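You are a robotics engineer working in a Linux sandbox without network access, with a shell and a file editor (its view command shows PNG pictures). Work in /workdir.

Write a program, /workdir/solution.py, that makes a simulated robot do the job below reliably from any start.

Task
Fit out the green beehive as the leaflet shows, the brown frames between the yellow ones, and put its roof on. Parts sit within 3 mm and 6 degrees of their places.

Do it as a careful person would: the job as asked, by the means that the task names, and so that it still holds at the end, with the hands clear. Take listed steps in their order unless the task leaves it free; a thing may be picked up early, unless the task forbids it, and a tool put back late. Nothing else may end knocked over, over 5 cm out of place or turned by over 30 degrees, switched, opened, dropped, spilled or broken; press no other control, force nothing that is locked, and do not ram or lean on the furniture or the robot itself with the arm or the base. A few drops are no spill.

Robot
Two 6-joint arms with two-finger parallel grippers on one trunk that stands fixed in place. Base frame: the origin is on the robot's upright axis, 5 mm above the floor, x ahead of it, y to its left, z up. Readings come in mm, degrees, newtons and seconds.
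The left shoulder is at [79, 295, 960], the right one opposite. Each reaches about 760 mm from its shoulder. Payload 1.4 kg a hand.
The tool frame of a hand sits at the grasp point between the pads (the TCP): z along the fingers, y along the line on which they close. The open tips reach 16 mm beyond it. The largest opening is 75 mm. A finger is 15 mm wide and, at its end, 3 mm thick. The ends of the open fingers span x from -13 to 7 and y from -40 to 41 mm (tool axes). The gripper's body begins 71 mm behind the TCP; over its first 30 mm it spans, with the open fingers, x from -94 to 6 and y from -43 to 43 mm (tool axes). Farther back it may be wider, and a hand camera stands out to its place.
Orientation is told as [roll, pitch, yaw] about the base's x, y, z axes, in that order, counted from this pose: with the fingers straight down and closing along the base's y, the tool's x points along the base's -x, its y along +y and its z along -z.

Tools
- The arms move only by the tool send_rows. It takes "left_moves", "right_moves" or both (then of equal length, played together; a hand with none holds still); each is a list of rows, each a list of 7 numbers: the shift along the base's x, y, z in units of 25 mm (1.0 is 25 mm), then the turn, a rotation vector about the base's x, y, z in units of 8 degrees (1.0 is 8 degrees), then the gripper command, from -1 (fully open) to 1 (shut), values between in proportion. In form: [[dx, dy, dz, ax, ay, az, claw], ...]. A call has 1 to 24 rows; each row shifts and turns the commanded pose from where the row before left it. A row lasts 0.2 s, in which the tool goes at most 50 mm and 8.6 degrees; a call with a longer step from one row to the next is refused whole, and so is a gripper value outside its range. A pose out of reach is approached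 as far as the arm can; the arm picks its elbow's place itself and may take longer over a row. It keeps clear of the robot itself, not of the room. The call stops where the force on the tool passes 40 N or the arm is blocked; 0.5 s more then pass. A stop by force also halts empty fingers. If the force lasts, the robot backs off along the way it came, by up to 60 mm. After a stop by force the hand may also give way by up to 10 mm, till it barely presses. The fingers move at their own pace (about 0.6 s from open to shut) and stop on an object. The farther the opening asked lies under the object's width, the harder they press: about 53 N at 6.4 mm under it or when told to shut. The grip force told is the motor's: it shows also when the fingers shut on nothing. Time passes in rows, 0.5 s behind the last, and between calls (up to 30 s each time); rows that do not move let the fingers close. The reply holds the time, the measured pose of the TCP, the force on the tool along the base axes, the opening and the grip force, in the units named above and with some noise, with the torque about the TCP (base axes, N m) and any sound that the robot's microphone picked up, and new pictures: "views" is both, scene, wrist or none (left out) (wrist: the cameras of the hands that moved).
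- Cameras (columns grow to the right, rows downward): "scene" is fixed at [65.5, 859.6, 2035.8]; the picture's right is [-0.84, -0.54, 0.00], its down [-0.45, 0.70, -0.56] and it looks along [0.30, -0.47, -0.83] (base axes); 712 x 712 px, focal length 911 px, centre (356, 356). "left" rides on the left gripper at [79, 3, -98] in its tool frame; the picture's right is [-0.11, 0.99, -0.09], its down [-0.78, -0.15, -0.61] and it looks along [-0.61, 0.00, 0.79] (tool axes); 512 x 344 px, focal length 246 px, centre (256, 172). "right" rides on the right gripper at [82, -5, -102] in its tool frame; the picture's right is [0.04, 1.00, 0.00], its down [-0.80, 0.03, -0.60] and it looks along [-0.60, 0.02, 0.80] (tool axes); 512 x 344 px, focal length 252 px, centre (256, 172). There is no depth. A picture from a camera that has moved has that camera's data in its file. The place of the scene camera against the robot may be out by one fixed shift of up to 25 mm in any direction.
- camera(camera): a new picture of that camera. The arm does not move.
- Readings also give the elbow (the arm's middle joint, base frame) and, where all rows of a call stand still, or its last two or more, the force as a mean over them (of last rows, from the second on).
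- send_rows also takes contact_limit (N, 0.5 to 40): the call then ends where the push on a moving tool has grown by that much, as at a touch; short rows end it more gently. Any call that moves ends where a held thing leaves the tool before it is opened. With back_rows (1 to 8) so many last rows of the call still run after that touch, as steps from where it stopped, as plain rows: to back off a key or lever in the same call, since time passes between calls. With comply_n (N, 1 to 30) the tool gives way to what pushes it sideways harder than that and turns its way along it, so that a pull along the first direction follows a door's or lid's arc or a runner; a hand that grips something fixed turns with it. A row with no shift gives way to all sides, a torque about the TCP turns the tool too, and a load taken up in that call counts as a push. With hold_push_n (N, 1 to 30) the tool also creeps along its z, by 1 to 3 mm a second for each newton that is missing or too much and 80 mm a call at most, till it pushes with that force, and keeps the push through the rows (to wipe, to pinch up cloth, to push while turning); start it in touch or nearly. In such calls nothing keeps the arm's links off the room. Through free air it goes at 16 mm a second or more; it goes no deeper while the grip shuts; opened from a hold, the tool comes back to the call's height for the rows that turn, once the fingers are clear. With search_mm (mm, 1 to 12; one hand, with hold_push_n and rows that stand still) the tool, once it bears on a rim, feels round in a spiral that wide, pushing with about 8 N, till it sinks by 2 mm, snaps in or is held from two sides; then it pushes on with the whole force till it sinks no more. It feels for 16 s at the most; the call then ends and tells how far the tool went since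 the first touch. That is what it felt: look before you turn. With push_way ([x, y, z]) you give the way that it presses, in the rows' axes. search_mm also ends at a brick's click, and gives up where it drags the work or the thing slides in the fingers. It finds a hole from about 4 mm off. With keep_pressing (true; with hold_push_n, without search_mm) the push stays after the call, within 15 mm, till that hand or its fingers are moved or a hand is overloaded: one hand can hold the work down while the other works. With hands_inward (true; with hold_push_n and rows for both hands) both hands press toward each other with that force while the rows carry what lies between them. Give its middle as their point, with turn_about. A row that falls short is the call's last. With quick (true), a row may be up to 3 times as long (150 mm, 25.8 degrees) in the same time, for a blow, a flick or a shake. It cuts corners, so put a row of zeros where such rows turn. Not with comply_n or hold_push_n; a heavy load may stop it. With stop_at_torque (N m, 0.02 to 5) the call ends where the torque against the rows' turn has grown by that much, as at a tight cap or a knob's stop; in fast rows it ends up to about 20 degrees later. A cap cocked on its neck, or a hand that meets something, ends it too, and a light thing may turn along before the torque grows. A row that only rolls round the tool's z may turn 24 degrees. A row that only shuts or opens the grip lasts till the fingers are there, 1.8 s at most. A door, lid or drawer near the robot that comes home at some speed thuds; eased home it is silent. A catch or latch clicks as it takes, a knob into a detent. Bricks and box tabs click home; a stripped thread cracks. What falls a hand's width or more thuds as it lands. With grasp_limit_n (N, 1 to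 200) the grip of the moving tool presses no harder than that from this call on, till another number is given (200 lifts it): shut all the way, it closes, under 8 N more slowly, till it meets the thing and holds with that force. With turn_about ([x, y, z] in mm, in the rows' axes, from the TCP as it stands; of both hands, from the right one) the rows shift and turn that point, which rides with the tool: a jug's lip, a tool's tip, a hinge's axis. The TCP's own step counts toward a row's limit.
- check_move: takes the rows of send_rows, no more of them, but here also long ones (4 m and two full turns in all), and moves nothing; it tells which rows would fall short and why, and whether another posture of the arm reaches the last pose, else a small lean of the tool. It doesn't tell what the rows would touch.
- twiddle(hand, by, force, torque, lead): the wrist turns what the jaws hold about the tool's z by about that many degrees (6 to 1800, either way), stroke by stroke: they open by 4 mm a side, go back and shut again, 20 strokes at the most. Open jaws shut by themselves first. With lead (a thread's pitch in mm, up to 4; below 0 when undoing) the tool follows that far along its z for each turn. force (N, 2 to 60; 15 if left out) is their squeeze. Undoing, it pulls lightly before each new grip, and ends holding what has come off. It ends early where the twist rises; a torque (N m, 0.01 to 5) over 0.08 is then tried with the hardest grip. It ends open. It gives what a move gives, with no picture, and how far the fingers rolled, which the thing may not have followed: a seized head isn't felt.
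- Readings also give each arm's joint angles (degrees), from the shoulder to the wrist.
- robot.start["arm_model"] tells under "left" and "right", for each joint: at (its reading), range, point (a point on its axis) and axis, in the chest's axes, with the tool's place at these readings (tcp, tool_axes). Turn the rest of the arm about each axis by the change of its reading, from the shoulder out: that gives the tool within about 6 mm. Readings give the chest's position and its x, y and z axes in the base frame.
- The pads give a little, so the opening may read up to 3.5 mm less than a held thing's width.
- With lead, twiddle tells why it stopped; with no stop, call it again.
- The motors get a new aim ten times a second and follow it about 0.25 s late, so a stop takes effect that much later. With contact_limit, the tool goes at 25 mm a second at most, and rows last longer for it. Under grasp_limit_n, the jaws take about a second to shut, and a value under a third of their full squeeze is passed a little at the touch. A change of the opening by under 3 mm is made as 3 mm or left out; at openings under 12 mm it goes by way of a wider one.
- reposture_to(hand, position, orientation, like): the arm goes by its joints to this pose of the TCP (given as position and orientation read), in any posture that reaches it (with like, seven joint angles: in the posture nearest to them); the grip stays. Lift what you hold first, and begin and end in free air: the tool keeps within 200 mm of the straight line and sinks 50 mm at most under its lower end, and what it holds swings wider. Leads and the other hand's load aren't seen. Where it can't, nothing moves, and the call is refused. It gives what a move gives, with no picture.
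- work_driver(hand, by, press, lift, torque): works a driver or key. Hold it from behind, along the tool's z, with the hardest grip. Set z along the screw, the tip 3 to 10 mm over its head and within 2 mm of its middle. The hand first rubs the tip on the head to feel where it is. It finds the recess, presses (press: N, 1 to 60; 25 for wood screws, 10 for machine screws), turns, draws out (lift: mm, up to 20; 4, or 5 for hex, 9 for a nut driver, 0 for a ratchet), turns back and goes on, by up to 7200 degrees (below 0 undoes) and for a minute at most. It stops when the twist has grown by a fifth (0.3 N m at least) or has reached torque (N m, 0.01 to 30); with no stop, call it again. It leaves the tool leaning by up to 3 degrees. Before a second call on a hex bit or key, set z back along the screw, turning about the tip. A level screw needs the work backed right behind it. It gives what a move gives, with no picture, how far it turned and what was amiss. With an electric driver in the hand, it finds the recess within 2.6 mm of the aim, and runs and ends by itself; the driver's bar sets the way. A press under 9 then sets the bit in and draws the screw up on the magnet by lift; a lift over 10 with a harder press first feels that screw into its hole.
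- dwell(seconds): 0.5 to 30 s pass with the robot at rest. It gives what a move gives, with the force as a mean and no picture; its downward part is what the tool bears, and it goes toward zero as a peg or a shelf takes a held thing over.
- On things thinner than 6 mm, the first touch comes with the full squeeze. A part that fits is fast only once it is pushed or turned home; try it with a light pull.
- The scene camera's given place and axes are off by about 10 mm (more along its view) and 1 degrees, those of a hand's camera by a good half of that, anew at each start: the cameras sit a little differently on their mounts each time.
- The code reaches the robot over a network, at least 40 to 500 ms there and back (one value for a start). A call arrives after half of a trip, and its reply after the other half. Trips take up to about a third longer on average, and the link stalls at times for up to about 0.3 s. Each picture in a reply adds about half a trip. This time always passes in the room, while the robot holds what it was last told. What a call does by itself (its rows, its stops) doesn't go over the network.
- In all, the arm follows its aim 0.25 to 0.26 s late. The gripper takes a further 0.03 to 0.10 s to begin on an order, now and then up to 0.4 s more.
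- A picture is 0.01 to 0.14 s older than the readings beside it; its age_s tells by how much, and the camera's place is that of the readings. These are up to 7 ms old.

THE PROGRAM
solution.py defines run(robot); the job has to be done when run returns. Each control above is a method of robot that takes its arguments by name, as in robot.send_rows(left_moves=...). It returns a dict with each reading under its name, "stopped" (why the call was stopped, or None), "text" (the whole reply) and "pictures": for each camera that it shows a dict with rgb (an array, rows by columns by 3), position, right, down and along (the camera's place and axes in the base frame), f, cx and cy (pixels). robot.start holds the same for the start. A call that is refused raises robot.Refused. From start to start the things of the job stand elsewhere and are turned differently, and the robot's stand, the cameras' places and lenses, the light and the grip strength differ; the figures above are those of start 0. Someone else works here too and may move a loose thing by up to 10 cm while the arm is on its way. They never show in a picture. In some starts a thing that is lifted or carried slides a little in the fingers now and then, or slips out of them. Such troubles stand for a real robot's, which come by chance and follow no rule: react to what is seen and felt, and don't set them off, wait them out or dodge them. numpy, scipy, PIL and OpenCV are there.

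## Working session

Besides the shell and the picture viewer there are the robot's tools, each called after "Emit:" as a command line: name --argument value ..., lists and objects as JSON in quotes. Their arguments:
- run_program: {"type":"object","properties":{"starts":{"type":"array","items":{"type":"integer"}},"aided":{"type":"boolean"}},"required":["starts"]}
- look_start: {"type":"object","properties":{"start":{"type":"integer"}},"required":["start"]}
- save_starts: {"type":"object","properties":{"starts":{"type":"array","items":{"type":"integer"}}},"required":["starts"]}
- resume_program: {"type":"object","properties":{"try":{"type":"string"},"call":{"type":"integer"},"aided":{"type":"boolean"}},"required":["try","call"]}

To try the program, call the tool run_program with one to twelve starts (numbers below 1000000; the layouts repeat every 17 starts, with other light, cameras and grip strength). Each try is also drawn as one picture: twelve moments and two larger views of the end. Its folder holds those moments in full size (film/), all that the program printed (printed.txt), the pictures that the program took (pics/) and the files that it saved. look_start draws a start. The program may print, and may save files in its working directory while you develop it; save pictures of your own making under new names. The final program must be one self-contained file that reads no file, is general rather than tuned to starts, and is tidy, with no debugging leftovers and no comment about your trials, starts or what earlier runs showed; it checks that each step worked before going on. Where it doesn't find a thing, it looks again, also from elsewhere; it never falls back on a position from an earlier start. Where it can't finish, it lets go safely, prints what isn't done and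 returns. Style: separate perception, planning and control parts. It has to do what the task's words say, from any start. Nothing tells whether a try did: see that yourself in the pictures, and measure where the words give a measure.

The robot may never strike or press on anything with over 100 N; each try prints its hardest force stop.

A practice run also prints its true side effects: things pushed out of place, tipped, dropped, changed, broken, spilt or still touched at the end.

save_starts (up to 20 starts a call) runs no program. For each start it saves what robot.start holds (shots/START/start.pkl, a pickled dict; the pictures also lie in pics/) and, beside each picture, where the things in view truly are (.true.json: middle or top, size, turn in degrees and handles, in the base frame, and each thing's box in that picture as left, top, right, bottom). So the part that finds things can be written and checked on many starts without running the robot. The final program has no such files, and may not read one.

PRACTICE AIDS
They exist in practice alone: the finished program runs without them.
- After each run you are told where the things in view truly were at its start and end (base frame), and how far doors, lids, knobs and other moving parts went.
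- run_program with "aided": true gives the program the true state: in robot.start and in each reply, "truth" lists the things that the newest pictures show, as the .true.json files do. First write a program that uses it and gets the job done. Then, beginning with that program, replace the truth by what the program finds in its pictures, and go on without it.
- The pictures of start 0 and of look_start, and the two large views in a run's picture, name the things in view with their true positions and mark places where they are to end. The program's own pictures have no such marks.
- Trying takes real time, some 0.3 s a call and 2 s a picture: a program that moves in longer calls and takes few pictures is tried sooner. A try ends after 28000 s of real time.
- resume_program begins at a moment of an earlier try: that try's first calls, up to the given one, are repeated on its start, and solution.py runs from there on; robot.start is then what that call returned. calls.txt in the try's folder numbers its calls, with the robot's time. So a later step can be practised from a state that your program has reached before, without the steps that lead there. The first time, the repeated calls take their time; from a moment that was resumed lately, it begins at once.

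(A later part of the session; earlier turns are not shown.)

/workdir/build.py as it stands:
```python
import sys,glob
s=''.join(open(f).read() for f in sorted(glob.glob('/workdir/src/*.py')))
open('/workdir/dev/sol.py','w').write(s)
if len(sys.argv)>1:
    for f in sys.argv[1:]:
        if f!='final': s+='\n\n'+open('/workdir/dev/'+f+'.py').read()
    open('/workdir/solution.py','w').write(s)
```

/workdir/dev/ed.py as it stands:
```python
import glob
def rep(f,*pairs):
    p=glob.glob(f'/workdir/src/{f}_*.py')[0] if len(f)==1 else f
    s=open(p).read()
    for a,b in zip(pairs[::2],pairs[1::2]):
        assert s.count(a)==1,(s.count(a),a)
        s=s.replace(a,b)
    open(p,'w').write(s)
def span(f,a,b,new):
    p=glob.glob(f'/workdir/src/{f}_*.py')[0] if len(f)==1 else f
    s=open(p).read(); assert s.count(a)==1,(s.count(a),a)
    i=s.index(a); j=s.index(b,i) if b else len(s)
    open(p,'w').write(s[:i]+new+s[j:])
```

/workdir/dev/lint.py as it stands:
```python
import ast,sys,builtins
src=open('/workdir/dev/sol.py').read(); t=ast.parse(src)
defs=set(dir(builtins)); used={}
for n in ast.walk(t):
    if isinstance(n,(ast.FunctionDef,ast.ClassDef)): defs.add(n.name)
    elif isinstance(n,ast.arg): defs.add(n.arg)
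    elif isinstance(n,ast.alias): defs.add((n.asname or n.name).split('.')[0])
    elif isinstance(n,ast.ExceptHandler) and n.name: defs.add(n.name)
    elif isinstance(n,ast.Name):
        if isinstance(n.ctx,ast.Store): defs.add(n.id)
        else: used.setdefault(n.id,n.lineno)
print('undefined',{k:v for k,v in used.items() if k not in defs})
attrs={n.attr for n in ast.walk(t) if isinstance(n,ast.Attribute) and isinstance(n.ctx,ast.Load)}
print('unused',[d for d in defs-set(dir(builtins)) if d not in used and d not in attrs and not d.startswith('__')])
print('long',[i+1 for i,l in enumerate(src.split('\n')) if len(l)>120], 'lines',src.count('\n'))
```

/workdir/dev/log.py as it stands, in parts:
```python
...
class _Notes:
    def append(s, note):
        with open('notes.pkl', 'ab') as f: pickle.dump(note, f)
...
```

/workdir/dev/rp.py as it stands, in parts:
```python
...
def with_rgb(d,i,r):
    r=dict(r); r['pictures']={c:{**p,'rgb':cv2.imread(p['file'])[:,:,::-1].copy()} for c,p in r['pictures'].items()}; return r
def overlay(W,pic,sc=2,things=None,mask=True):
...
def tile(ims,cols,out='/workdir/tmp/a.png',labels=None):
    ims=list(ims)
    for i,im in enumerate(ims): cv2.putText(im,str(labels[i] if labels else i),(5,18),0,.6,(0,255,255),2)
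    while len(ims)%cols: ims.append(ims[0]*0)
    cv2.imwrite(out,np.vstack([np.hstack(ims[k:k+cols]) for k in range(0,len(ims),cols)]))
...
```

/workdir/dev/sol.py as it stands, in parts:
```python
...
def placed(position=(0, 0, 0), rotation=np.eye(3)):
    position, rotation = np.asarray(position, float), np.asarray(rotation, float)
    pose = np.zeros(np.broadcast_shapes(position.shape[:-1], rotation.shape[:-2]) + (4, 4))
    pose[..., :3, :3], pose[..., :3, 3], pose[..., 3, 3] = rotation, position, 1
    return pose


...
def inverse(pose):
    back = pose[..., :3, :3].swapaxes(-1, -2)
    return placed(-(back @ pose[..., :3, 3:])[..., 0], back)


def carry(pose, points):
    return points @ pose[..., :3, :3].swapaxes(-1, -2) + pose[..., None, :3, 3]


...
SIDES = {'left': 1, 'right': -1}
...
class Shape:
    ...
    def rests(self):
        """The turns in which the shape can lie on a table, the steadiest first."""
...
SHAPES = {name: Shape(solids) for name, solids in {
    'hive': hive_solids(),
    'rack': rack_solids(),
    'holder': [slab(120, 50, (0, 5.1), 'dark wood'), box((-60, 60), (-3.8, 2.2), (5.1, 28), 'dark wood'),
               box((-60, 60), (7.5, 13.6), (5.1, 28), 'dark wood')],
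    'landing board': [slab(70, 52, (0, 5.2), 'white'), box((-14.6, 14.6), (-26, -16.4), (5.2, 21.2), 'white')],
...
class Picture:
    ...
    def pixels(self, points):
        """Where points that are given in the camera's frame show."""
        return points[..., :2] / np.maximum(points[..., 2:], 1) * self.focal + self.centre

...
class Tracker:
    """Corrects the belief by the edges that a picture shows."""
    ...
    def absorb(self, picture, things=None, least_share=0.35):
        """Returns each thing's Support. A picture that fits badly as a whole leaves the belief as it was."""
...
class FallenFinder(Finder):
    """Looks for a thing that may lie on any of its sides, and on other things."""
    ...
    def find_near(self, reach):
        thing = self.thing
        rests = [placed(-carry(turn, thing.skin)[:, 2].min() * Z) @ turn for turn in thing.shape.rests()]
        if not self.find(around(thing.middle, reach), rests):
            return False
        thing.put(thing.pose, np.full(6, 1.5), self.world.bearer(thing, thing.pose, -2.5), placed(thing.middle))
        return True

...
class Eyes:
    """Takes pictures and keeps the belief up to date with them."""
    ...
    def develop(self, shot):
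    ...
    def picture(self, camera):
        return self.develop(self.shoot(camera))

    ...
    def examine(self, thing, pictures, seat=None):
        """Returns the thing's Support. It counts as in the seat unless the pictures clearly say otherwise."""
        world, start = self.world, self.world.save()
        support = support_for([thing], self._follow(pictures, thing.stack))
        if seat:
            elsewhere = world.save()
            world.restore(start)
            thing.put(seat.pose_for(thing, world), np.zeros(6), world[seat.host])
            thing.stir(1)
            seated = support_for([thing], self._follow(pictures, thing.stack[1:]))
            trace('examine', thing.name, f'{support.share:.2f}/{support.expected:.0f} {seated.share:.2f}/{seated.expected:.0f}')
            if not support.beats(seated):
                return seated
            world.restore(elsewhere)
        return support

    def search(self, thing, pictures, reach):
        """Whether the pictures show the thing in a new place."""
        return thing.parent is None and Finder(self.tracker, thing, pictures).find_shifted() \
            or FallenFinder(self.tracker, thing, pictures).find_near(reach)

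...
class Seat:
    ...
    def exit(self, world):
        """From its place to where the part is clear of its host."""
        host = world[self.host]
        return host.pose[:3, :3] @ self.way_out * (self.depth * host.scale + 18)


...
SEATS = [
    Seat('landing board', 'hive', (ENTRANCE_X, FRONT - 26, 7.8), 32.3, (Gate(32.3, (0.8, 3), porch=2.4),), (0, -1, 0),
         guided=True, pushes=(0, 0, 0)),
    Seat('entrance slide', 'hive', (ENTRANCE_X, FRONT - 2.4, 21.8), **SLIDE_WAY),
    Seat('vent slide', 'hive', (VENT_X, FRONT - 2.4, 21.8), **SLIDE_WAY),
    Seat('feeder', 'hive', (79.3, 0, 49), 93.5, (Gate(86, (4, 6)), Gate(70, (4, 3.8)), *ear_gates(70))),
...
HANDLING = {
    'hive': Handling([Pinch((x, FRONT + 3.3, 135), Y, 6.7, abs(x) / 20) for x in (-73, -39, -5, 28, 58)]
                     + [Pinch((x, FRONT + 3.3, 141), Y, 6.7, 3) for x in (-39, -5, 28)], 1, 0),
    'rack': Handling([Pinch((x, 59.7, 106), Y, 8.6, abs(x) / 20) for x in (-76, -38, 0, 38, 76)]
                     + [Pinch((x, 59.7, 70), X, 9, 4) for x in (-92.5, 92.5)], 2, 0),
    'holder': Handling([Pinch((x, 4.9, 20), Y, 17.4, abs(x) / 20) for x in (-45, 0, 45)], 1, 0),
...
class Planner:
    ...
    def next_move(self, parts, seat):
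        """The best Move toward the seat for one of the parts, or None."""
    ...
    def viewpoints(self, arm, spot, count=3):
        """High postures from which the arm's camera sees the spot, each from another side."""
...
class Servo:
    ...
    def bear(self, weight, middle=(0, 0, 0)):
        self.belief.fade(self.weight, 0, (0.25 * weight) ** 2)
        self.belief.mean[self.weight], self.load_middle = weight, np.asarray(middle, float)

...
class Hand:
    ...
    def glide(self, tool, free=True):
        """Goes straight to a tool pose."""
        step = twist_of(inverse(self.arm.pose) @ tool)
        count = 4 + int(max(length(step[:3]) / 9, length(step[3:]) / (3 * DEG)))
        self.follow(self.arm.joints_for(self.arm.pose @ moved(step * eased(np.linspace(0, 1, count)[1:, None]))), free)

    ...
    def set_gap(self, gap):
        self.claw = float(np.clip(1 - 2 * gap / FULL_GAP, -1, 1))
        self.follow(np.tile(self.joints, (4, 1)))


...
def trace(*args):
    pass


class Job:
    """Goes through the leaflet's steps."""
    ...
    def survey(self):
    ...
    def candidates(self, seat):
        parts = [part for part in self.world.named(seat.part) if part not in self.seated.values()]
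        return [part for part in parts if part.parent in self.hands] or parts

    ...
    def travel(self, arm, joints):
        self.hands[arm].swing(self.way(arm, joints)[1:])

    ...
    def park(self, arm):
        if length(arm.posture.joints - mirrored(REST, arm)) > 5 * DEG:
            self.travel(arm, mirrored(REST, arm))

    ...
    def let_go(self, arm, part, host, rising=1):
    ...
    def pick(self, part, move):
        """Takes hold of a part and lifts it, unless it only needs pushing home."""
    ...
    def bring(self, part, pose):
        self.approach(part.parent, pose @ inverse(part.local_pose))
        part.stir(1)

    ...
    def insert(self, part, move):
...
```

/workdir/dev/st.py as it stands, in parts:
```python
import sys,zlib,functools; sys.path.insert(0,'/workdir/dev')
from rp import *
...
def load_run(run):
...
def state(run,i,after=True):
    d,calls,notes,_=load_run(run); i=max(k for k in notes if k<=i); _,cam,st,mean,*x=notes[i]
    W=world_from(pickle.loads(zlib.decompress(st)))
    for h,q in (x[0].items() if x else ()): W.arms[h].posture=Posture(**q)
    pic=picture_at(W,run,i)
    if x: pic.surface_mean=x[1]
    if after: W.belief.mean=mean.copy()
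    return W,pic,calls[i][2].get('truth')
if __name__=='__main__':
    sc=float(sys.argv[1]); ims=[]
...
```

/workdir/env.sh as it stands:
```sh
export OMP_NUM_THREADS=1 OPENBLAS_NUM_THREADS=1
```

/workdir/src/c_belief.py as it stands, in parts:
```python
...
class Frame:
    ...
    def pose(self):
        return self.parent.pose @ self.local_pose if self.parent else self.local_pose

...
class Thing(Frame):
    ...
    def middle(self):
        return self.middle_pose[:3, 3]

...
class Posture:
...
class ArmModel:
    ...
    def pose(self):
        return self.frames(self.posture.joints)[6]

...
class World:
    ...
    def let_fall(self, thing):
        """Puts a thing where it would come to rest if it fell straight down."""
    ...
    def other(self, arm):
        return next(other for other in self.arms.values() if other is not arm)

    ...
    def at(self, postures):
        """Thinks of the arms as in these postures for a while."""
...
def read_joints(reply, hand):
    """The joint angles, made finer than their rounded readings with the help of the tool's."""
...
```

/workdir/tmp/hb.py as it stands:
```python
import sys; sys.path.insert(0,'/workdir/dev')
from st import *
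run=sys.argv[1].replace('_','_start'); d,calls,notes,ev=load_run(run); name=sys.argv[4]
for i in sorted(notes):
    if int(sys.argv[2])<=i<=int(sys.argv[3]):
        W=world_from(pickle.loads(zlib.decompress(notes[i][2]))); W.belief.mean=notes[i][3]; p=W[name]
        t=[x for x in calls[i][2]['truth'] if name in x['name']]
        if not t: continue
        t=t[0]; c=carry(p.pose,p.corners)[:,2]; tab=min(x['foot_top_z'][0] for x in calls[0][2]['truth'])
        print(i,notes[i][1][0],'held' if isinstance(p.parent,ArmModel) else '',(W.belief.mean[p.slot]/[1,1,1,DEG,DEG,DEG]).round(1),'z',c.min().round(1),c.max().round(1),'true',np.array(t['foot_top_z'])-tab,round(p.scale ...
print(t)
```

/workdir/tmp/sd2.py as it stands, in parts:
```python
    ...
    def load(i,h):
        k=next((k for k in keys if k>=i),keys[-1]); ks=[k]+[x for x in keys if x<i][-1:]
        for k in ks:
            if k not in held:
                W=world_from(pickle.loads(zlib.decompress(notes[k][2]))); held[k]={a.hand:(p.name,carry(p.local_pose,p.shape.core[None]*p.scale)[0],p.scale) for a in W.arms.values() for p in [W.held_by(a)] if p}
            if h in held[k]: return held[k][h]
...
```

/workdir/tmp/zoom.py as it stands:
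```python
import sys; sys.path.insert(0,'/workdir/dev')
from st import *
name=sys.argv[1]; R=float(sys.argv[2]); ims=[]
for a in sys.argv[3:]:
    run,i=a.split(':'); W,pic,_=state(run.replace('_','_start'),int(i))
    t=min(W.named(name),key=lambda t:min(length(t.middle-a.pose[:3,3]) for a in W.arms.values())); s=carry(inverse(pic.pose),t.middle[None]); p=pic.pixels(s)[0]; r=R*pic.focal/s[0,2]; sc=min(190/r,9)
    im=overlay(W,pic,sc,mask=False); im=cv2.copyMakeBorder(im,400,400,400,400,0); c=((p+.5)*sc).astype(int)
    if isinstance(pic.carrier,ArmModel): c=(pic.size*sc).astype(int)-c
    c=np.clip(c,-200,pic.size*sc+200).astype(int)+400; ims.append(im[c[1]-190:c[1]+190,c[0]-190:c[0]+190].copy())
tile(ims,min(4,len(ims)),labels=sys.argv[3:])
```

```bash
cd /workdir; . ./env.sh; cat >> dev/st.py <<'E'
E
python - <<'E'
s=open('/workdir/dev/st.py').read()
s=s.replace("if __name__","""def pictures_of(W,run,idx):
    d,calls,notes,_=load_run(run); out=[]; E=Eyes.__new__(Eyes); E.world=W; E.palettes={}
    for i in idx:
        if calls[i][0]!='camera': continue
        r=next(calls[k][2] for k in range(i,-1,-1) if isinstance(calls[k][2],dict) and 'left_position' in calls[k][2]); c,p=next(iter(with_rgb(d,i,calls[i][2])['pictures'].items()))
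        out.append(E.develop({**p,'camera':c,'postures':{h:Posture(read_joints(r,h),r[h+'_finger_gap']) for h in SIDES}})); out[-1].call=i
        pal=next((n[5] for n in notes.values() if n[1]==c and len(n)>5),None)
        if pal is not None: out[-1].surface_mean[2:]=pal[2:]
    return out
if __name__""")
open('/workdir/dev/st.py','w').write(s)
E
cat > tmp/fs.py <<'E'
import sys; sys.path.insert(0,'/workdir/dev')
from st import *
run,i,a,b=sys.argv[1].split(':'); run=run.replace('_','_start'); W,_,_=state(run,int(i)); pics=pictures_of(W,run,range(int(a),int(b)+1)); print([(p.call,getattr(p.carrier,'hand','s')[0]) for p in pics])
T=Tracker(W)
for p in pics: T.absorb(p)
t=W[sys.argv[2]]; t0=time.time(); ok=FallenFinder(T,t,pics).find_near(200); print(ok,round(time.time()-t0),carry(inverse(W.base.pose),t.middle[None]).round(),t.pose[2,:3].round(2),t.parent and t.parent.name,[(x['centre'],x['tilt']) for x in load_run(run)[1][pics[-1].call][2]['truth'] if sys.argv[2] in x['name']])
ims=[]
for pic in pics:
    with W.at(pic.postures): s=carry(inverse(pic.pose),t.middle[None])
    if pic.size[0]!=512: continue
    p=pic.pixels(s)[0]; sc=3; im=cv2.copyMakeBorder(overlay(W,pic,sc,mask=False),400,400,400,400,0); c=np.clip(pic.size*sc-(p+.5)*sc,-200,pic.size*sc+200).astype(int)+400; ims.append(im[c[1]-130:c[1]+130,c[0]-130:c[0]+130].copy())
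tile(ims[:6],min(6,len(ims)))
print({n:len(s.rests()) for n,s in SHAPES.items() if n in HANDLING})
E
tmp/t 014_51 195 270 80 | head -5; python tmp/fs.py 014_51:212:213:240 "vent slide"
```

```text
203 MOVE ('vent slide', 'l-12 w14 [0.0 -14.4 53.7]', 13.3, 'r72 w41 [0.0 0.0 12.
212 SETBACK the vent slide is not where it was
230 SETBACK the vent slide is lost
241 MOVE ('vent slide', 'l48 w41 [0.0 0.0 52.6]', 12.0, 'r68 w14 [0.0 -14.4 53.7
246 shifted? vent slide 2 False [0. 0. 0.]
[(213, 's'), (215, 'l'), (217, 'l'), (220, 'l'), (225, 'r'), (227, 'r'), (230, 'r'), (231, 's'), (235, 'l'), (238, 'l')]
True 10 [[671. 368. 753.]] [ 0.66  0.75 -0.03] None [([510.0, 375.0, 756.0], 100)]
{'hive': 6, 'rack': 6, 'holder': 6, 'landing board': 6, 'entrance slide': 5, 'vent slide': 5, 'feeder': 6, 'float': 6, 'excluder': 5, 'brood frame': 6, 'honey frame': 6, 'crown board': 6, 'feed bung': 4, 'cell plug': 4, 'roof': 6}
```

View /workdir/tmp/a.png

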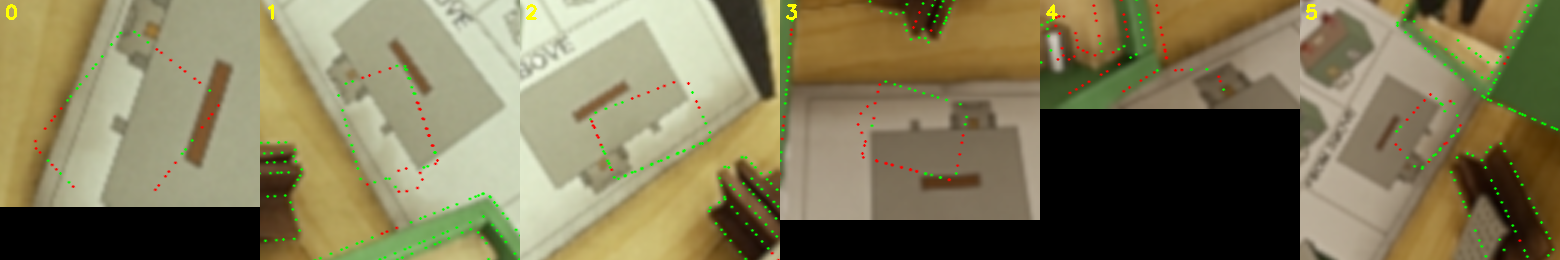

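```bash
cd /workdir; python - <<'E'
import pickle
for r,i,n in(('012_start4',166,'landing board'),('013_start2',588,'brood frame')):
    C=pickle.load(open(f'/workdir/runs/{r}/log.pkl','rb'))['calls']
    for k in range(i-4 if n[0]=='l' else i,min(i+2,len(C))):
        c=C[k][2]
        if isinstance(c,dict) and 'right_finger_gap' in c: print(k,C[k][0],len(C[k][1].get('right_moves',[])),round(c['time']),c['right_finger_gap'],c['right_position'],[ (t['centre'],t['tilt']) for t in c.get('truth') or [] if t['name']==n][:1])
    print(C[i][2]['stopped']); import numpy as np; print((np.array(C[i][1]['right_moves'])[:,2]*25).round())
E
tmp/t 013_2 570 589 100 | head -3
```

```text
162 send_rows 17 231 29.6 [356.1, 74.9, 946.5] [([365.0, 103.0, 941.0], 20)]
163 send_rows 16 235 29.6 [371.9, 121.1, 887.1] [([374.0, 152.0, 879.0], 19)]
166 send_rows 7 238 0.0 [347.8, 51.9, 794.4] [([352.0, 83.0, 746.0], 0)]
167 reposture_to 0 238 0.0 [347.4, 52.7, 794.8] [([352.0, 83.0, 746.0], 0)]
stopped in row 7 (right hand): the held thing left the tool; the commanded pose is now the measured one
[ -5. -19. -24. -22. -16.  -6.  -0.]
588 send_rows 17 706 0.0 [545.2, -111.0, 950.4] [([549.0, -110.0, 820.0], 2)]
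589 reposture_to 0 706 0.0 [545.4, -111.3, 949.7] [([549.0, -111.0, 820.0], 0)]
stopped in row 8 (right hand): the held thing left the tool; the commanded pose is now the measured one
[15. 11.  6.  8.  9. 10. 11. 11. -4. 11. 10.  9.  8.  6.  4.  1. -0.]
572 lined [ 0.3 -1.8] [-0.2 -1.1 31.8] [0.5 0.0 -0.1] max 32.4 
574 stroke [0.4 -0.1 23.8] [0.2 -0.6 -0.2] max 24.1 hive:0.81/348 brood:0.77/26
576 hover 25.3 aim [-0. -3.3] [0.2 -0.3 26.2] [0.2 -0.4 -0.2] max 26.5 hive:0.68/357 brood:0.77/38
```

```bash
cd /workdir; . ./env.sh; cat > dev/x2.py <<'E'
import os
_S = int(os.getcwd().rsplit('start', 1)[1])
def _drop_run(self):
    self.survey(); W = self.world; rnd = np.random.default_rng(_S)
    for k in (4, 11, 12, 0, 1, 2, 3, 5, 6, 8, 10, 13):
        seat = SEATS[k]; part = self.candidates(seat)[0]
        try:
            move = self.planner.next_move([part], seat)
            if not move: continue
            arm = move.grip.arm; hand = self.hands[arm]; trace('move', move)
            self.park(W.other(arm)); self.pick(part, move)
            if move.seat and k not in (4, 13) and rnd.random() < (.7 if k in (1, 2, 6, 10, 11) else .3): self.bring(part, placed(seat.exit(W)) @ move.pose)
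            else: hand.glide(placed(rnd.normal(size=3) * (8, 8, 0) + 5 * Z) @ arm.pose)
        except Setback as e: trace('SETBACK', e)
        if part.parent not in self.hands: continue
        try:
            hand.set_gap(hand.gap + 14); hand.set_gap(0); hand.servo.bear(0)
            if hand.gap > 1.2: self.let_go(arm, part, None)
            W.let_fall(part); pics = []
            for a in (arm, W.other(arm)):
                with suppress(Setback):
                    self.park(W.other(a))
                    for joints in self.planner.viewpoints(a, part.middle):
                        self.travel(a, joints); pics.append(self.eyes.picture(a.hand))
            pics.append(self.eyes.picture('scene'))
            s = self.eyes.examine(part, pics[:-1]); f = s.share > .55 or self.eyes.search(part, pics, 130)
            trace('DROP', W.things.index(part), part.name, pics[0].call, pics[-1].call, f'{s.share:.2f}', f, part.middle.round())
        except Setback as e: trace('SETBACK', e)
if _S >= 1000: Job.run = _drop_run
E
cd dev; python - <<'E'
from ed import rep
rep('d',"trace('examine', thing.name, f'{support.share:.2f}/{support.expected:.0f} {seated.share:.2f}/{seated.expected:.0f}')","trace('examine', f'{support.share:.2f}/{support.expected:.0f} {seated.share:.2f}/{seated.expected:.0f}')")
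E
cd ..; python build.py log tr x2; python dev/lint.py; cp -r src bak/src_v6
```

```text
undefined {}
unused ['_', 'args']
long [] lines 2862
```

Emit:
run_program --starts '[62,63,64,65,66,67,71,74,1000,1001,1002,1003]' --aided true

```text
start 62: the program ran to its end; ended at 1522 s after 614 calls; force stops 0; side effects: none; picture: runs/018_start62/film.png
truly, at the start (base frame, mm): hive box middle [570.0, -90.0, 816.0], turned -94.0 degrees; honey frame middle [530.0, -384.0, 818.0], turned -123.0 degrees; brood frame middle [552.0, -350.0, 818.0], turned 57.0 degrees; brood frame middle [486.0, -451.0, 818.0], turned 57.0 degrees; honey frame middle [464.0, -485.0, 818.0], turned 57.0 degrees; queen excluder middle [508.0, -418.0, 812.0], turned 57.0 degrees; syrup feeder middle [689.0, 107.0, 785.0], turned -111.0 degrees; cork float middle [367.0, 93.0, 781.0], turned -21.0 degrees; crown board middle [305.0, -343.0, 755.0], turned -106.0 degrees; cell plug middle [356.0, -154.0, 754.0], turned -99.0 degrees; feed bung middle [336.0, -74.0, 754.0], turned -97.0 degrees; hive roof middle [623.0, 298.0, 774.0], turned -27.0 degrees; entrance slide middle [452.0, 174.0, 778.0], turned 146.0 degrees; vent slide middle [500.0, 142.0, 778.0], turned 146.0 degrees; landing board middle [415.0, -5.0, 752.0], turned -98.0 degrees; frame rest middle [508.0, -418.0, 803.0], turned -123.0 degrees
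truly, at the end (base frame, mm): hive box middle [542.0, -104.0, 816.0], turned -94.0 degrees; honey frame middle [530.0, -384.0, 818.0], turned -123.0 degrees; brood frame middle [552.0, -350.0, 818.0], turned 57.0 degrees; brood frame middle [486.0, -451.0, 818.0], turned 57.0 degrees; honey frame middle [464.0, -485.0, 818.0], turned 57.0 degrees; queen excluder middle [508.0, -418.0, 812.0], turned 57.0 degrees; syrup feeder middle [554.0, -188.0, 837.0], turned 86.0 degrees; cork float middle [553.0, -187.0, 837.0], turned -94.0 degrees; crown board middle [305.0, -343.0, 755.0], turned -106.0 degrees; cell plug middle [356.0, -154.0, 754.0], turned -99.0 degrees; feed bung middle [336.0, -74.0, 754.0], turned -97.0 degrees; hive roof middle [623.0, 298.0, 774.0], turned -27.0 degrees; entrance slide middle [475.0, -46.0, 796.0], turned -94.0 degrees; vent slide middle [467.0, -156.0, 796.0], turned -94.0 degrees; landing board middle [460.0, -45.0, 761.0], turned -94.0 degrees; frame rest middle [508.0, -418.0, 803.0], turned -123.0 degrees
Setback: the float is not where it was.
Setback: the float does not sit right.
Setback: the hive is not between the fingers.
Setback: the float is not where it was.
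Setback: the float is lost.
Setback: the float is lost.
Setback: the float is lost.
Setback: the float is lost.
Not done: float, excluder, brood frame, brood frame, honey frame, honey frame, crown board, feed bung, cell plug, roof
calls 615 cpu 281 rss 540

start 63: the program ran to its end; ended at 2341 s after 1612 calls; force stops 0; side effects: none; picture: runs/018_start63/film.png
truly, at the start (base frame, mm): hive box middle [522.0, 79.0, 816.0], turned -73.0 degrees; honey frame middle [593.0, -148.0, 817.0], turned 111.0 degrees; brood frame middle [607.0, -185.0, 817.0], turned 111.0 degrees; brood frame middle [650.0, -296.0, 817.0], turned -69.0 degrees; honey frame middle [635.0, -259.0, 817.0], turned -69.0 degrees; queen excluder middle [621.0, -222.0, 811.0], turned 111.0 degrees; syrup feeder middle [384.0, 273.0, 785.0], turned 72.0 degrees; cork float middle [535.0, 312.0, 781.0], turned 81.0 degrees; crown board middle [412.0, -230.0, 754.0], turned -77.0 degrees; cell plug middle [306.0, 15.0, 754.0], turned -87.0 degrees; feed bung middle [312.0, -90.0, 754.0], turned -116.0 degrees; hive roof middle [432.0, 514.0, 773.0], turned 17.0 degrees; entrance slide middle [284.0, 216.0, 778.0], turned -79.0 degrees; vent slide middle [273.0, 278.0, 778.0], turned -79.0 degrees; landing board middle [329.0, 104.0, 752.0], turned -85.0 degrees; slide holder middle [284.0, 248.0, 755.0], turned -79.0 degrees
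truly, at the end (base frame, mm): hive box middle [522.0, 79.0, 816.0], turned -73.0 degrees; brood frame middle [522.0, 140.0, 824.0], turned -73.0 degrees; syrup feeder middle [562.0, 4.0, 836.0], turned 107.0 degrees; crown board middle [538.0, 83.0, 895.0], turned -73.0 degrees; cell plug middle [409.0, 282.0, 754.0], turned -79.0 degrees; feed bung middle [598.0, 7.0, 903.0], turned -48.0 degrees; hive roof middle [432.0, 514.0, 773.0], turned 17.0 degrees; entrance slide middle [441.0, 109.0, 795.0], turned -73.0 degrees; vent slide middle [472.0, 4.0, 795.0], turned -73.0 degrees; landing board middle [427.0, 105.0, 761.0], turned -73.0 degrees; slide holder middle [279.0, 247.0, 755.0], turned -76.0 degrees
Setback: the left arm was stopped: out of reach.
Setback: the feeder catches on something.
Setback: the float catches on something.
Setback: the left arm was stopped: out of reach.
Setback: the cell plug is not where it was.
Setback: the cell plug does not go in.
Setback: the feed bung does not sit right.
Setback: the feed bung does not go in.
Setback: the feed bung does not go in.
Setback: the feed bung is not between the fingers.
Setback: the feed bung is not where it was.
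Setback: the left arm was stopped: stopped in row 7 (left hand): the held thing left the tool; the commanded pose is now the measured one.
Setback: the left arm was stopped: stopped in row 7 (left hand): the held thing left the tool; the commanded pose is now the measured one.
Setback: the feed bung does not go in.
Not done: feed bung, cell plug, roof
calls 1613 cpu 336 rss 468

start 64: the program ran to its end; ended at 763 s after 394 calls; force stops 0; side effects: none; picture: runs/018_start64/film.png
truly, at the start (base frame, mm): hive box middle [470.0, 195.0, 805.0], turned -70.0 degrees; honey frame middle [601.0, -32.0, 807.0], turned 134.0 degrees; brood frame middle [575.0, -6.0, 807.0], turned 134.0 degrees; brood frame middle [652.0, -86.0, 807.0], turned 134.0 degrees; honey frame middle [677.0, -113.0, 807.0], turned 134.0 degrees; queen excluder middle [626.0, -59.0, 801.0], turned 134.0 degrees; syrup feeder middle [247.0, 282.0, 776.0], turned 15.0 degrees; cork float middle [350.0, 340.0, 773.0], turned -80.0 degrees; crown board middle [436.0, -172.0, 748.0], turned -65.0 degrees; cell plug middle [294.0, 18.0, 748.0], turned -68.0 degrees; feed bung middle [407.0, -17.0, 748.0], turned -95.0 degrees; hive roof middle [318.0, 467.0, 766.0], turned 15.0 degrees; entrance slide middle [448.0, 374.0, 771.0], turned -166.0 degrees; vent slide middle [506.0, 388.0, 771.0], turned -166.0 degrees; landing board middle [324.0, 97.0, 746.0], turned -91.0 degrees; slide holder middle [478.0, 376.0, 750.0], turned -166.0 degrees
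truly, at the end (base frame, mm): hive box middle [471.0, 194.0, 805.0], turned -69.0 degrees; honey frame middle [601.0, -32.0, 807.0], turned 134.0 degrees; brood frame middle [575.0, -6.0, 807.0], turned 134.0 degrees; brood frame middle [652.0, -86.0, 807.0], turned 134.0 degrees; honey frame middle [677.0, -113.0, 807.0], turned 134.0 degrees; queen excluder middle [500.0, 164.0, 808.0], turned 111.0 degrees; syrup feeder middle [513.0, 127.0, 824.0], turned 111.0 degrees; cork float middle [514.0, 127.0, 824.0], turned 111.0 degrees; crown board middle [436.0, -172.0, 748.0], turned -65.0 degrees; cell plug middle [294.0, 18.0, 748.0], turned -68.0 degrees; feed bung middle [407.0, -17.0, 748.0], turned -95.0 degrees; hive roof middle [318.0, 467.0, 766.0], turned 15.0 degrees; entrance slide middle [393.0, 216.0, 786.0], turned -69.0 degrees; vent slide middle [429.0, 121.0, 786.0], turned -69.0 degrees; landing board middle [380.0, 211.0, 754.0], turned -70.0 degrees; slide holder middle [481.0, 376.0, 750.0], turned -169.0 degrees
Setback: the float does not sit right.
Setback: no way to bring the float to its place.
Setback: no way to bring the float to its place.
Setback: no way to bring the float to its place.
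Setback: no way to bring the float to its place.
Setback: no way to bring the float to its place.
Setback: no way to bring the float to its place.
Setback: no way to bring the float to its place.
Not done: float, brood frame, brood frame, honey frame, honey frame, crown board, feed bung, cell plug, roof
calls 395 cpu 348 rss 670

start 65: the program ran to its end; ended at 1512 s after 1110 calls; force stops 0; side effects: none; picture: runs/018_start65/film.png
truly, at the start (base frame, mm): hive box middle [539.0, -72.0, 812.0], turned -85.0 degrees; honey frame middle [499.0, -342.0, 814.0], turned 79.0 degrees; brood frame middle [492.0, -379.0, 814.0], turned 79.0 degrees; brood frame middle [471.0, -489.0, 814.0], turned -101.0 degrees; honey frame middle [478.0, -452.0, 814.0], turned -101.0 degrees; queen excluder middle [485.0, -416.0, 808.0], turned 79.0 degrees; syrup feeder middle [617.0, 106.0, 783.0], turned -87.0 degrees; cork float middle [501.0, 201.0, 779.0], turned -122.0 degrees; crown board middle [294.0, -402.0, 755.0], turned -100.0 degrees; cell plug middle [280.0, -177.0, 754.0], turned -85.0 degrees; feed bung middle [327.0, -124.0, 754.0], turned -118.0 degrees; hive roof middle [634.0, 286.0, 772.0], turned -28.0 degrees; entrance slide middle [368.0, 92.0, 777.0], turned -102.0 degrees; vent slide middle [381.0, 154.0, 777.0], turned -102.0 degrees; landing board middle [337.0, -37.0, 753.0], turned -101.0 degrees; frame rest middle [485.0, -416.0, 799.0], turned -101.0 degrees
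truly, at the end (base frame, mm): hive box middle [539.0, -71.0, 812.0], turned -85.0 degrees; hive roof middle [555.0, -70.0, 901.0], turned -85.0 degrees; entrance slide middle [469.0, -28.0, 793.0], turned -85.0 degrees; vent slide middle [479.0, -131.0, 793.0], turned -85.0 degrees; landing board middle [456.0, -29.0, 761.0], turned -86.0 degrees; frame rest middle [485.0, -416.0, 799.0], turned -101.0 degrees
Setback: the feeder does not go in.
Setback: the roof does not go in.
calls 1111 cpu 181 rss 531

start 66: the program ran to its end; ended at 3204 s after 2022 calls; force stops 0; side effects: none; picture: runs/018_start66/film.png
truly, at the start (base frame, mm): hive box middle [521.0, -52.0, 797.0], turned -143.0 degrees; honey frame middle [472.0, -329.0, 798.0], turned 80.0 degrees; brood frame middle [454.0, -434.0, 798.0], turned 80.0 degrees; brood frame middle [478.0, -294.0, 798.0], turned 80.0 degrees; honey frame middle [460.0, -399.0, 798.0], turned 80.0 degrees; queen excluder middle [466.0, -364.0, 793.0], turned 80.0 degrees; syrup feeder middle [694.0, 21.0, 769.0], turned -141.0 degrees; cork float middle [593.0, 129.0, 766.0], turned -105.0 degrees; crown board middle [269.0, -345.0, 742.0], turned -152.0 degrees; cell plug middle [304.0, -177.0, 742.0], turned -106.0 degrees; feed bung middle [335.0, -70.0, 742.0], turned -133.0 degrees; hive roof middle [719.0, 221.0, 759.0], turned -34.0 degrees; entrance slide middle [477.0, 186.0, 764.0], turned -125.0 degrees; vent slide middle [442.0, 135.0, 764.0], turned -125.0 degrees; landing board middle [378.0, 20.0, 741.0], turned -124.0 degrees; slide holder middle [464.0, 158.0, 745.0], turned -125.0 degrees
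truly, at the end (base frame, mm): hive box middle [519.0, -45.0, 797.0], turned -140.0 degrees; hive roof middle [529.0, -57.0, 881.0], turned -140.0 degrees; entrance slide middle [515.0, 33.0, 778.0], turned -140.0 degrees; vent slide middle [440.0, -30.0, 778.0], turned -140.0 degrees; landing board middle [506.0, 43.0, 748.0], turned -141.0 degrees; frame rest middle [465.0, -366.0, 785.0], turned -99.0 degrees
Setback: the left arm was stopped: out of reach.
Setback: the excluder does not go home.
The float cannot be made out in its place, nor elsewhere.
Setback: the brood frame catches on something.
Setback: the brood frame is not where it was.
Setback: the honey frame is not where it was.
Setback: the honey frame is not where it was.
Setback: no way to bring the honey frame to its place.
Setback: the crown board does not go in.
Setback: the crown board does not go in.
Setback: the crown board does not go in.
Setback: the crown board does not go in.
Setback: the crown board does not go in.
calls 2023 cpu 452 rss 687

start 67: the program ran to its end; ended at 1610 s after 1065 calls; force stops 0; side effects: none; picture: runs/018_start67/film.png
truly, at the start (base frame, mm): hive box middle [523.0, 147.0, 817.0], turned -63.0 degrees; honey frame middle [696.0, -106.0, 818.0], turned 83.0 degrees; brood frame middle [708.0, 0.0, 818.0], turned 83.0 degrees; brood frame middle [704.0, -35.0, 818.0], turned 83.0 degrees; honey frame middle [692.0, -141.0, 818.0], turned 83.0 degrees; queen excluder middle [700.0, -70.0, 813.0], turned 83.0 degrees; syrup feeder middle [529.0, 362.0, 789.0], turned -87.0 degrees; cork float middle [370.0, 393.0, 785.0], turned -89.0 degrees; crown board middle [488.0, -131.0, 762.0], turned -65.0 degrees; cell plug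 middle [369.0, 50.0, 762.0], turned -85.0 degrees; feed bung middle [389.0, -2.0, 762.0], turned -32.0 degrees; hive roof middle [413.0, 567.0, 779.0], turned 18.0 degrees; entrance slide middle [318.0, 237.0, 784.0], turned -84.0 degrees; vent slide middle [312.0, 295.0, 784.0], turned -84.0 degrees; landing board middle [365.0, 127.0, 760.0], turned -64.0 degrees; slide holder middle [320.0, 267.0, 763.0], turned -84.0 degrees
truly, at the end (base frame, mm): hive box middle [517.0, 141.0, 817.0], turned -61.0 degrees; hive roof middle [530.0, 148.0, 902.0], turned -61.0 degrees; entrance slide middle [439.0, 152.0, 798.0], turned -61.0 degrees; vent slide middle [487.0, 65.0, 798.0], turned -61.0 degrees; landing board middle [428.0, 146.0, 768.0], turned -61.0 degrees; slide holder middle [320.0, 265.0, 763.0], turned -85.0 degrees
Setback: the left arm was stopped: out of reach.
Setback: the left arm was stopped: out of reach.
Setback: the float is not where it was.
calls 1066 cpu 204 rss 411

start 71: the program ran to its end; ended at 2338 s after 1414 calls; force stops 0; side effects: none; picture: runs/018_start71/film.png
truly, at the start (base frame, mm): hive box middle [561.0, 63.0, 803.0], turned -90.0 degrees; honey frame middle [558.0, -193.0, 805.0], turned 81.0 degrees; brood frame middle [552.0, -231.0, 805.0], turned 81.0 degrees; brood frame middle [534.0, -346.0, 805.0], turned -99.0 degrees; honey frame middle [540.0, -308.0, 805.0], turned -99.0 degrees; queen excluder middle [546.0, -269.0, 799.0], turned 81.0 degrees; syrup feeder middle [419.0, 237.0, 773.0], turned 137.0 degrees; cork float middle [304.0, 218.0, 769.0], turned -167.0 degrees; crown board middle [371.0, -301.0, 744.0], turned -87.0 degrees; cell plug middle [321.0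, -6.0, 743.0], turned -85.0 degrees; feed bung middle [383.0, 23.0, 743.0], turned -98.0 degrees; hive roof middle [431.0, 419.0, 762.0], turned 5.0 degrees; entrance slide middle [525.0, 301.0, 767.0], turned -20.0 degrees; vent slide middle [591.0, 304.0, 767.0], turned -179.0 degrees; landing board middle [314.0, 86.0, 742.0], turned -98.0 degrees; frame rest middle [546.0, -269.0, 790.0], turned -99.0 degrees
truly, at the end (base frame, mm): hive box middle [527.0, 68.0, 803.0], turned -75.0 degrees; crown board middle [542.0, 71.0, 881.0], turned -75.0 degrees; cell plug middle [320.0, 99.0, 743.0], turned -65.0 degrees; feed bung middle [602.0, 67.0, 889.0], turned -98.0 degrees; hive roof middle [431.0, 419.0, 762.0], turned 5.0 degrees; entrance slide middle [447.0, 99.0, 783.0], turned -75.0 degrees; vent slide middle [475.0, -4.0, 783.0], turned -75.0 degrees; landing board middle [434.0, 95.0, 750.0], turned -75.0 degrees
Setback: the brood frame does not go in.
Setback: the rack has been moved.
Setback: the crown board does not go in.
The float cannot be made out in its place, nor elsewhere.
Setback: the cell plug does not go in.
Setback: the feed bung does not sit right.
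Setback: no way to bring the feed bung to its place.
Setback: no way to bring the feed bung to its place.
Setback: no way to bring the feed bung to its place.
Setback: no way to bring the feed bung to its place.
Setback: no way to bring the feed bung to its place.
Setback: no way to bring the feed bung to its place.
Setback: no way to bring the feed bung to its place.
Not done: feed bung, cell plug, roof
calls 1415 cpu 491 rss 513

start 74: the program ran to its end; ended at 823 s after 449 calls; force stops 0; side effects: none; picture: runs/018_start74/film.png
truly, at the start (base frame, mm): hive box middle [520.0, 150.0, 800.0], turned -59.0 degrees; honey frame middle [669.0, -55.0, 801.0], turned 63.0 degrees; brood frame middle [619.0, -154.0, 801.0], turned -117.0 degrees; brood frame middle [636.0, -121.0, 801.0], turned 63.0 degrees; honey frame middle [686.0, -22.0, 801.0], turned -117.0 degrees; queen excluder middle [653.0, -88.0, 796.0], turned 63.0 degrees; syrup feeder middle [446.0, 363.0, 771.0], turned 79.0 degrees; cork float middle [603.0, 422.0, 767.0], turned 126.0 degrees; crown board middle [469.0, -202.0, 743.0], turned -77.0 degrees; cell plug middle [444.0, -39.0, 742.0], turned -95.0 degrees; feed bung middle [381.0, -13.0, 742.0], turned -130.0 degrees; hive roof middle [442.0, 544.0, 760.0], turned 36.0 degrees; entrance slide middle [341.0, 251.0, 765.0], turned 113.0 degrees; vent slide middle [314.0, 296.0, 765.0], turned -68.0 degrees; landing board middle [348.0, 155.0, 741.0], turned -75.0 degrees; slide holder middle [329.0, 271.0, 744.0], turned -68.0 degrees
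truly, at the end (base frame, mm): hive box middle [519.0, 149.0, 800.0], turned -58.0 degrees; honey frame middle [669.0, -55.0, 801.0], turned 63.0 degrees; brood frame middle [619.0, -154.0, 801.0], turned -117.0 degrees; brood frame middle [636.0, -121.0, 801.0], turned 63.0 degrees; honey frame middle [686.0, -22.0, 801.0], turned -117.0 degrees; queen excluder middle [653.0, -88.0, 796.0], turned 63.0 degrees; syrup feeder middle [573.0, 92.0, 819.0], turned 122.0 degrees; cork float middle [571.0, 92.0, 819.0], turned 122.0 degrees; crown board middle [469.0, -202.0, 743.0], turned -77.0 degrees; cell plug middle [444.0, -39.0, 742.0], turned -95.0 degrees; feed bung middle [381.0, -13.0, 742.0], turned -130.0 degrees; hive roof middle [442.0, 544.0, 760.0], turned 36.0 degrees; entrance slide middle [438.0, 156.0, 781.0], turned -58.0 degrees; landing board middle [426.0, 149.0, 749.0], turned -59.0 degrees; slide holder middle [333.0, 272.0, 744.0], turned -64.0 degrees
Setback: the float does not sit right.
Setback: no way to bring the float to its place.
Setback: no way to bring the float to its place.
Setback: no way to bring the float to its place.
Setback: no way to bring the float to its place.
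Setback: no way to bring the float to its place.
Setback: no way to bring the float to its place.
Setback: no way to bring the float to its place.
Not done: float, excluder, brood frame, brood frame, honey frame, honey frame, crown board, feed bung, cell plug, roof
calls 450 cpu 581 rss 539

start 1000: the program ran to its end; ended at 1202 s after 525 calls; force stops 0; side effects: none; picture: runs/018_start1000/film.png
truly, at the start (base frame, mm): hive box middle [539.0, -72.0, 812.0], turned -85.0 degrees; honey frame middle [499.0, -342.0, 814.0], turned 79.0 degrees; brood frame middle [492.0, -379.0, 814.0], turned 79.0 degrees; brood frame middle [471.0, -489.0, 814.0], turned -101.0 degrees; honey frame middle [478.0, -452.0, 814.0], turned -101.0 degrees; queen excluder middle [485.0, -415.0, 808.0], turned 79.0 degrees; syrup feeder middle [617.0, 106.0, 783.0], turned -87.0 degrees; cork float middle [501.0, 201.0, 779.0], turned -122.0 degrees; crown board middle [294.0, -402.0, 755.0], turned -100.0 degrees; cell plug middle [280.0, -176.0, 754.0], turned -85.0 degrees; feed bung middle [327.0, -124.0, 754.0], turned -118.0 degrees; hive roof middle [634.0, 286.0, 772.0], turned -28.0 degrees; entrance slide middle [368.0, 93.0, 777.0], turned -102.0 degrees; vent slide middle [381.0, 154.0, 777.0], turned -102.0 degrees; landing board middle [337.0, -37.0, 753.0], turned -100.0 degrees; frame rest middle [485.0, -415.0, 799.0], turned -101.0 degrees
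truly, at the end (base frame, mm): hive box middle [539.0, -72.0, 812.0], turned -86.0 degrees; honey frame middle [499.0, -342.0, 814.0], turned 79.0 degrees; brood frame middle [492.0, -379.0, 814.0], turned 79.0 degrees; brood frame middle [553.0, -49.0, 820.0], turned -85.0 degrees; honey frame middle [556.0, -83.0, 820.0], turned -86.0 degrees; queen excluder middle [490.0, -400.0, 864.0], turned 77.0 degrees; syrup feeder middle [629.0, 114.0, 783.0], turned -88.0 degrees; cork float middle [495.0, 198.0, 779.0], turned -122.0 degrees; crown board middle [292.0, -402.0, 755.0], turned -99.0 degrees; cell plug middle [265.0, -181.0, 754.0], turned -85.0 degrees; feed bung middle [308.0, -487.0, 759.0], turned 116.0 degrees; hive roof middle [647.0, 281.0, 772.0], turned -26.0 degrees; vent slide middle [360.0, 214.0, 754.0], turned 78.0 degrees; landing board middle [352.0, -31.0, 753.0], turned -97.0 degrees; slide holder middle [383.0, 125.0, 756.0], turned -102.0 degrees; leaflet middle [905.0, 95.0, 875.0], turned -107.0 degrees
calls 526 cpu 136 rss 281

start 1001: the program ran to its end; ended at 1246 s after 457 calls; force stops 0; side effects: hive gate on the floor; picture: runs/018_start1001/film.png
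truly, at the start (base frame, mm): hive box middle [521.0, -52.0, 797.0], turned -143.0 degrees; honey frame middle [472.0, -329.0, 798.0], turned 80.0 degrees; brood frame middle [454.0, -434.0, 798.0], turned 80.0 degrees; brood frame middle [478.0, -294.0, 798.0], turned 80.0 degrees; honey frame middle [460.0, -399.0, 798.0], turned 80.0 degrees; queen excluder middle [466.0, -364.0, 793.0], turned 80.0 degrees; syrup feeder middle [694.0, 21.0, 769.0], turned -141.0 degrees; cork float middle [593.0, 129.0, 766.0], turned -105.0 degrees; crown board middle [269.0, -345.0, 742.0], turned -152.0 degrees; cell plug middle [304.0, -177.0, 742.0], turned -106.0 degrees; feed bung middle [335.0, -70.0, 742.0], turned -133.0 degrees; hive roof middle [719.0, 221.0, 759.0], turned -34.0 degrees; entrance slide middle [477.0, 186.0, 764.0], turned -125.0 degrees; vent slide middle [442.0, 135.0, 764.0], turned -125.0 degrees; landing board middle [378.0, 20.0, 741.0], turned -124.0 degrees; frame rest middle [466.0, -364.0, 785.0], turned -100.0 degrees
truly, at the end (base frame, mm): hive box middle [521.0, -52.0, 797.0], turned -143.0 degrees; brood frame middle [454.0, -434.0, 798.0], turned 80.0 degrees; brood frame middle [473.0, -303.0, 848.0], turned 81.0 degrees; queen excluder middle [464.0, -381.0, 853.0], turned 80.0 degrees; syrup feeder middle [690.0, 25.0, 769.0], turned -142.0 degrees; cork float middle [593.0, 129.0, 766.0], turned -105.0 degrees; crown board middle [266.0, -339.0, 742.0], turned -153.0 degrees; cell plug middle [324.0, -250.0, 749.0], turned -53.0 degrees; feed bung middle [213.0, -397.0, 743.0], turned -164.0 degrees; hive roof middle [721.0, 207.0, 759.0], turned -34.0 degrees; vent slide middle [395.0, -19.0, 741.0], turned -89.0 degrees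; landing board middle [482.0, 75.0, 741.0], turned -142.0 degrees; slide holder middle [462.0, 157.0, 745.0], turned -124.0 degrees; frame rest middle [466.0, -364.0, 785.0], turned -100.0 degrees
calls 458 cpu 147 rss 651

start 1002: the program ran to its end; ended at 1193 s after 475 calls; force stops 0; side effects: hive bung on the floor; hive gate on the floor; picture: runs/018_start1002/film.png
truly, at the start (base frame, mm): hive box middle [523.0, 147.0, 817.0], turned -63.0 degrees; honey frame middle [696.0, -106.0, 818.0], turned 83.0 degrees; brood frame middle [708.0, 0.0, 818.0], turned 83.0 degrees; brood frame middle [704.0, -35.0, 818.0], turned 83.0 degrees; honey frame middle [692.0, -141.0, 818.0], turned 83.0 degrees; queen excluder middle [700.0, -70.0, 813.0], turned 83.0 degrees; syrup feeder middle [529.0, 362.0, 789.0], turned -87.0 degrees; cork float middle [370.0, 393.0, 785.0], turned -89.0 degrees; crown board middle [488.0, -131.0, 762.0], turned -65.0 degrees; cell plug middle [369.0, 50.0, 762.0], turned -85.0 degrees; feed bung middle [389.0, -2.0, 762.0], turned -32.0 degrees; hive roof middle [413.0, 567.0, 779.0], turned 18.0 degrees; entrance slide middle [318.0, 237.0, 784.0], turned -84.0 degrees; vent slide middle [312.0, 295.0, 784.0], turned -84.0 degrees; landing board middle [365.0, 127.0, 760.0], turned -64.0 degrees; slide holder middle [320.0, 267.0, 763.0], turned -84.0 degrees
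truly, at the end (base frame, mm): hive box middle [523.0, 148.0, 817.0], turned -63.0 degrees; honey frame middle [696.0, -106.0, 818.0], turned 83.0 degrees; brood frame middle [708.0, 0.0, 818.0], turned 83.0 degrees; brood frame middle [528.0, 173.0, 825.0], turned 117.0 degrees; honey frame middle [692.0, -141.0, 818.0], turned 83.0 degrees; queen excluder middle [558.0, 113.0, 826.0], turned 117.0 degrees; syrup feeder middle [569.0, 88.0, 835.0], turned -63.0 degrees; cork float middle [371.0, 379.0, 785.0], turned -89.0 degrees; crown board middle [469.0, -131.0, 762.0], turned -66.0 degrees; cell plug middle [396.0, 79.0, 764.0], turned -41.0 degrees; hive roof middle [400.0, 566.0, 779.0], turned 18.0 degrees; vent slide middle [271.0, 248.0, 764.0], turned 122.0 degrees; landing board middle [363.0, 121.0, 760.0], turned -63.0 degrees; slide holder middle [323.0, 266.0, 763.0], turned -85.0 degrees
calls 476 cpu 147 rss 389

start 1003: the program ran to its end; ended at 1165 s after 479 calls; force stops 0; side effects: hive excluder was dropped, not set down; picture: runs/018_start1003/film.png
truly, at the start (base frame, mm): hive box middle [517.0, 131.0, 809.0], turned -81.0 degrees; honey frame middle [744.0, -174.0, 810.0], turned -49.0 degrees; brood frame middle [667.0, -84.0, 810.0], turned 131.0 degrees; brood frame middle [693.0, -114.0, 810.0], turned -49.0 degrees; honey frame middle [770.0, -204.0, 810.0], turned -49.0 degrees; queen excluder middle [719.0, -144.0, 805.0], turned 131.0 degrees; syrup feeder middle [315.0, 261.0, 778.0], turned -166.0 degrees; cork float middle [387.0, 362.0, 774.0], turned -70.0 degrees; crown board middle [502.0, -210.0, 748.0], turned -85.0 degrees; cell plug middle [358.0, 66.0, 748.0], turned -65.0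 degrees; feed bung middle [371.0, 12.0, 748.0], turned -106.0 degrees; hive roof middle [384.0, 508.0, 767.0], turned 0.0 degrees; entrance slide middle [567.0, 350.0, 772.0], turned -8.0 degrees; vent slide middle [511.0, 360.0, 772.0], turned 152.0 degrees; landing board middle [340.0, 141.0, 746.0], turned -91.0 degrees; slide holder middle [538.0, 360.0, 750.0], turned -8.0 degrees
truly, at the end (base frame, mm): hive box middle [517.0, 132.0, 809.0], turned -81.0 degrees; honey frame middle [750.0, -165.0, 871.0], turned -68.0 degrees; brood frame middle [693.0, -88.0, 874.0], turned 127.0 degrees; brood frame middle [705.0, -111.0, 810.0], turned -53.0 degrees; syrup feeder middle [545.0, 54.0, 829.0], turned -81.0 degrees; cork float middle [377.0, 361.0, 774.0], turned -70.0 degrees; crown board middle [531.0, 132.0, 896.0], turned -81.0 degrees; cell plug middle [346.0, 62.0, 751.0], turned -58.0 degrees; feed bung middle [376.0, -124.0, 748.0], turned 84.0 degrees; hive roof middle [382.0, 507.0, 767.0], turned 0.0 degrees; entrance slide middle [604.0, 427.0, 747.0], turned -97.0 degrees; vent slide middle [516.0, 387.0, 754.0], turned -172.0 degrees; landing board middle [342.0, 146.0, 746.0], turned -91.0 degrees; slide holder middle [538.0, 360.0, 750.0], turned -8.0 degrees
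calls 480 cpu 158 rss 413
```

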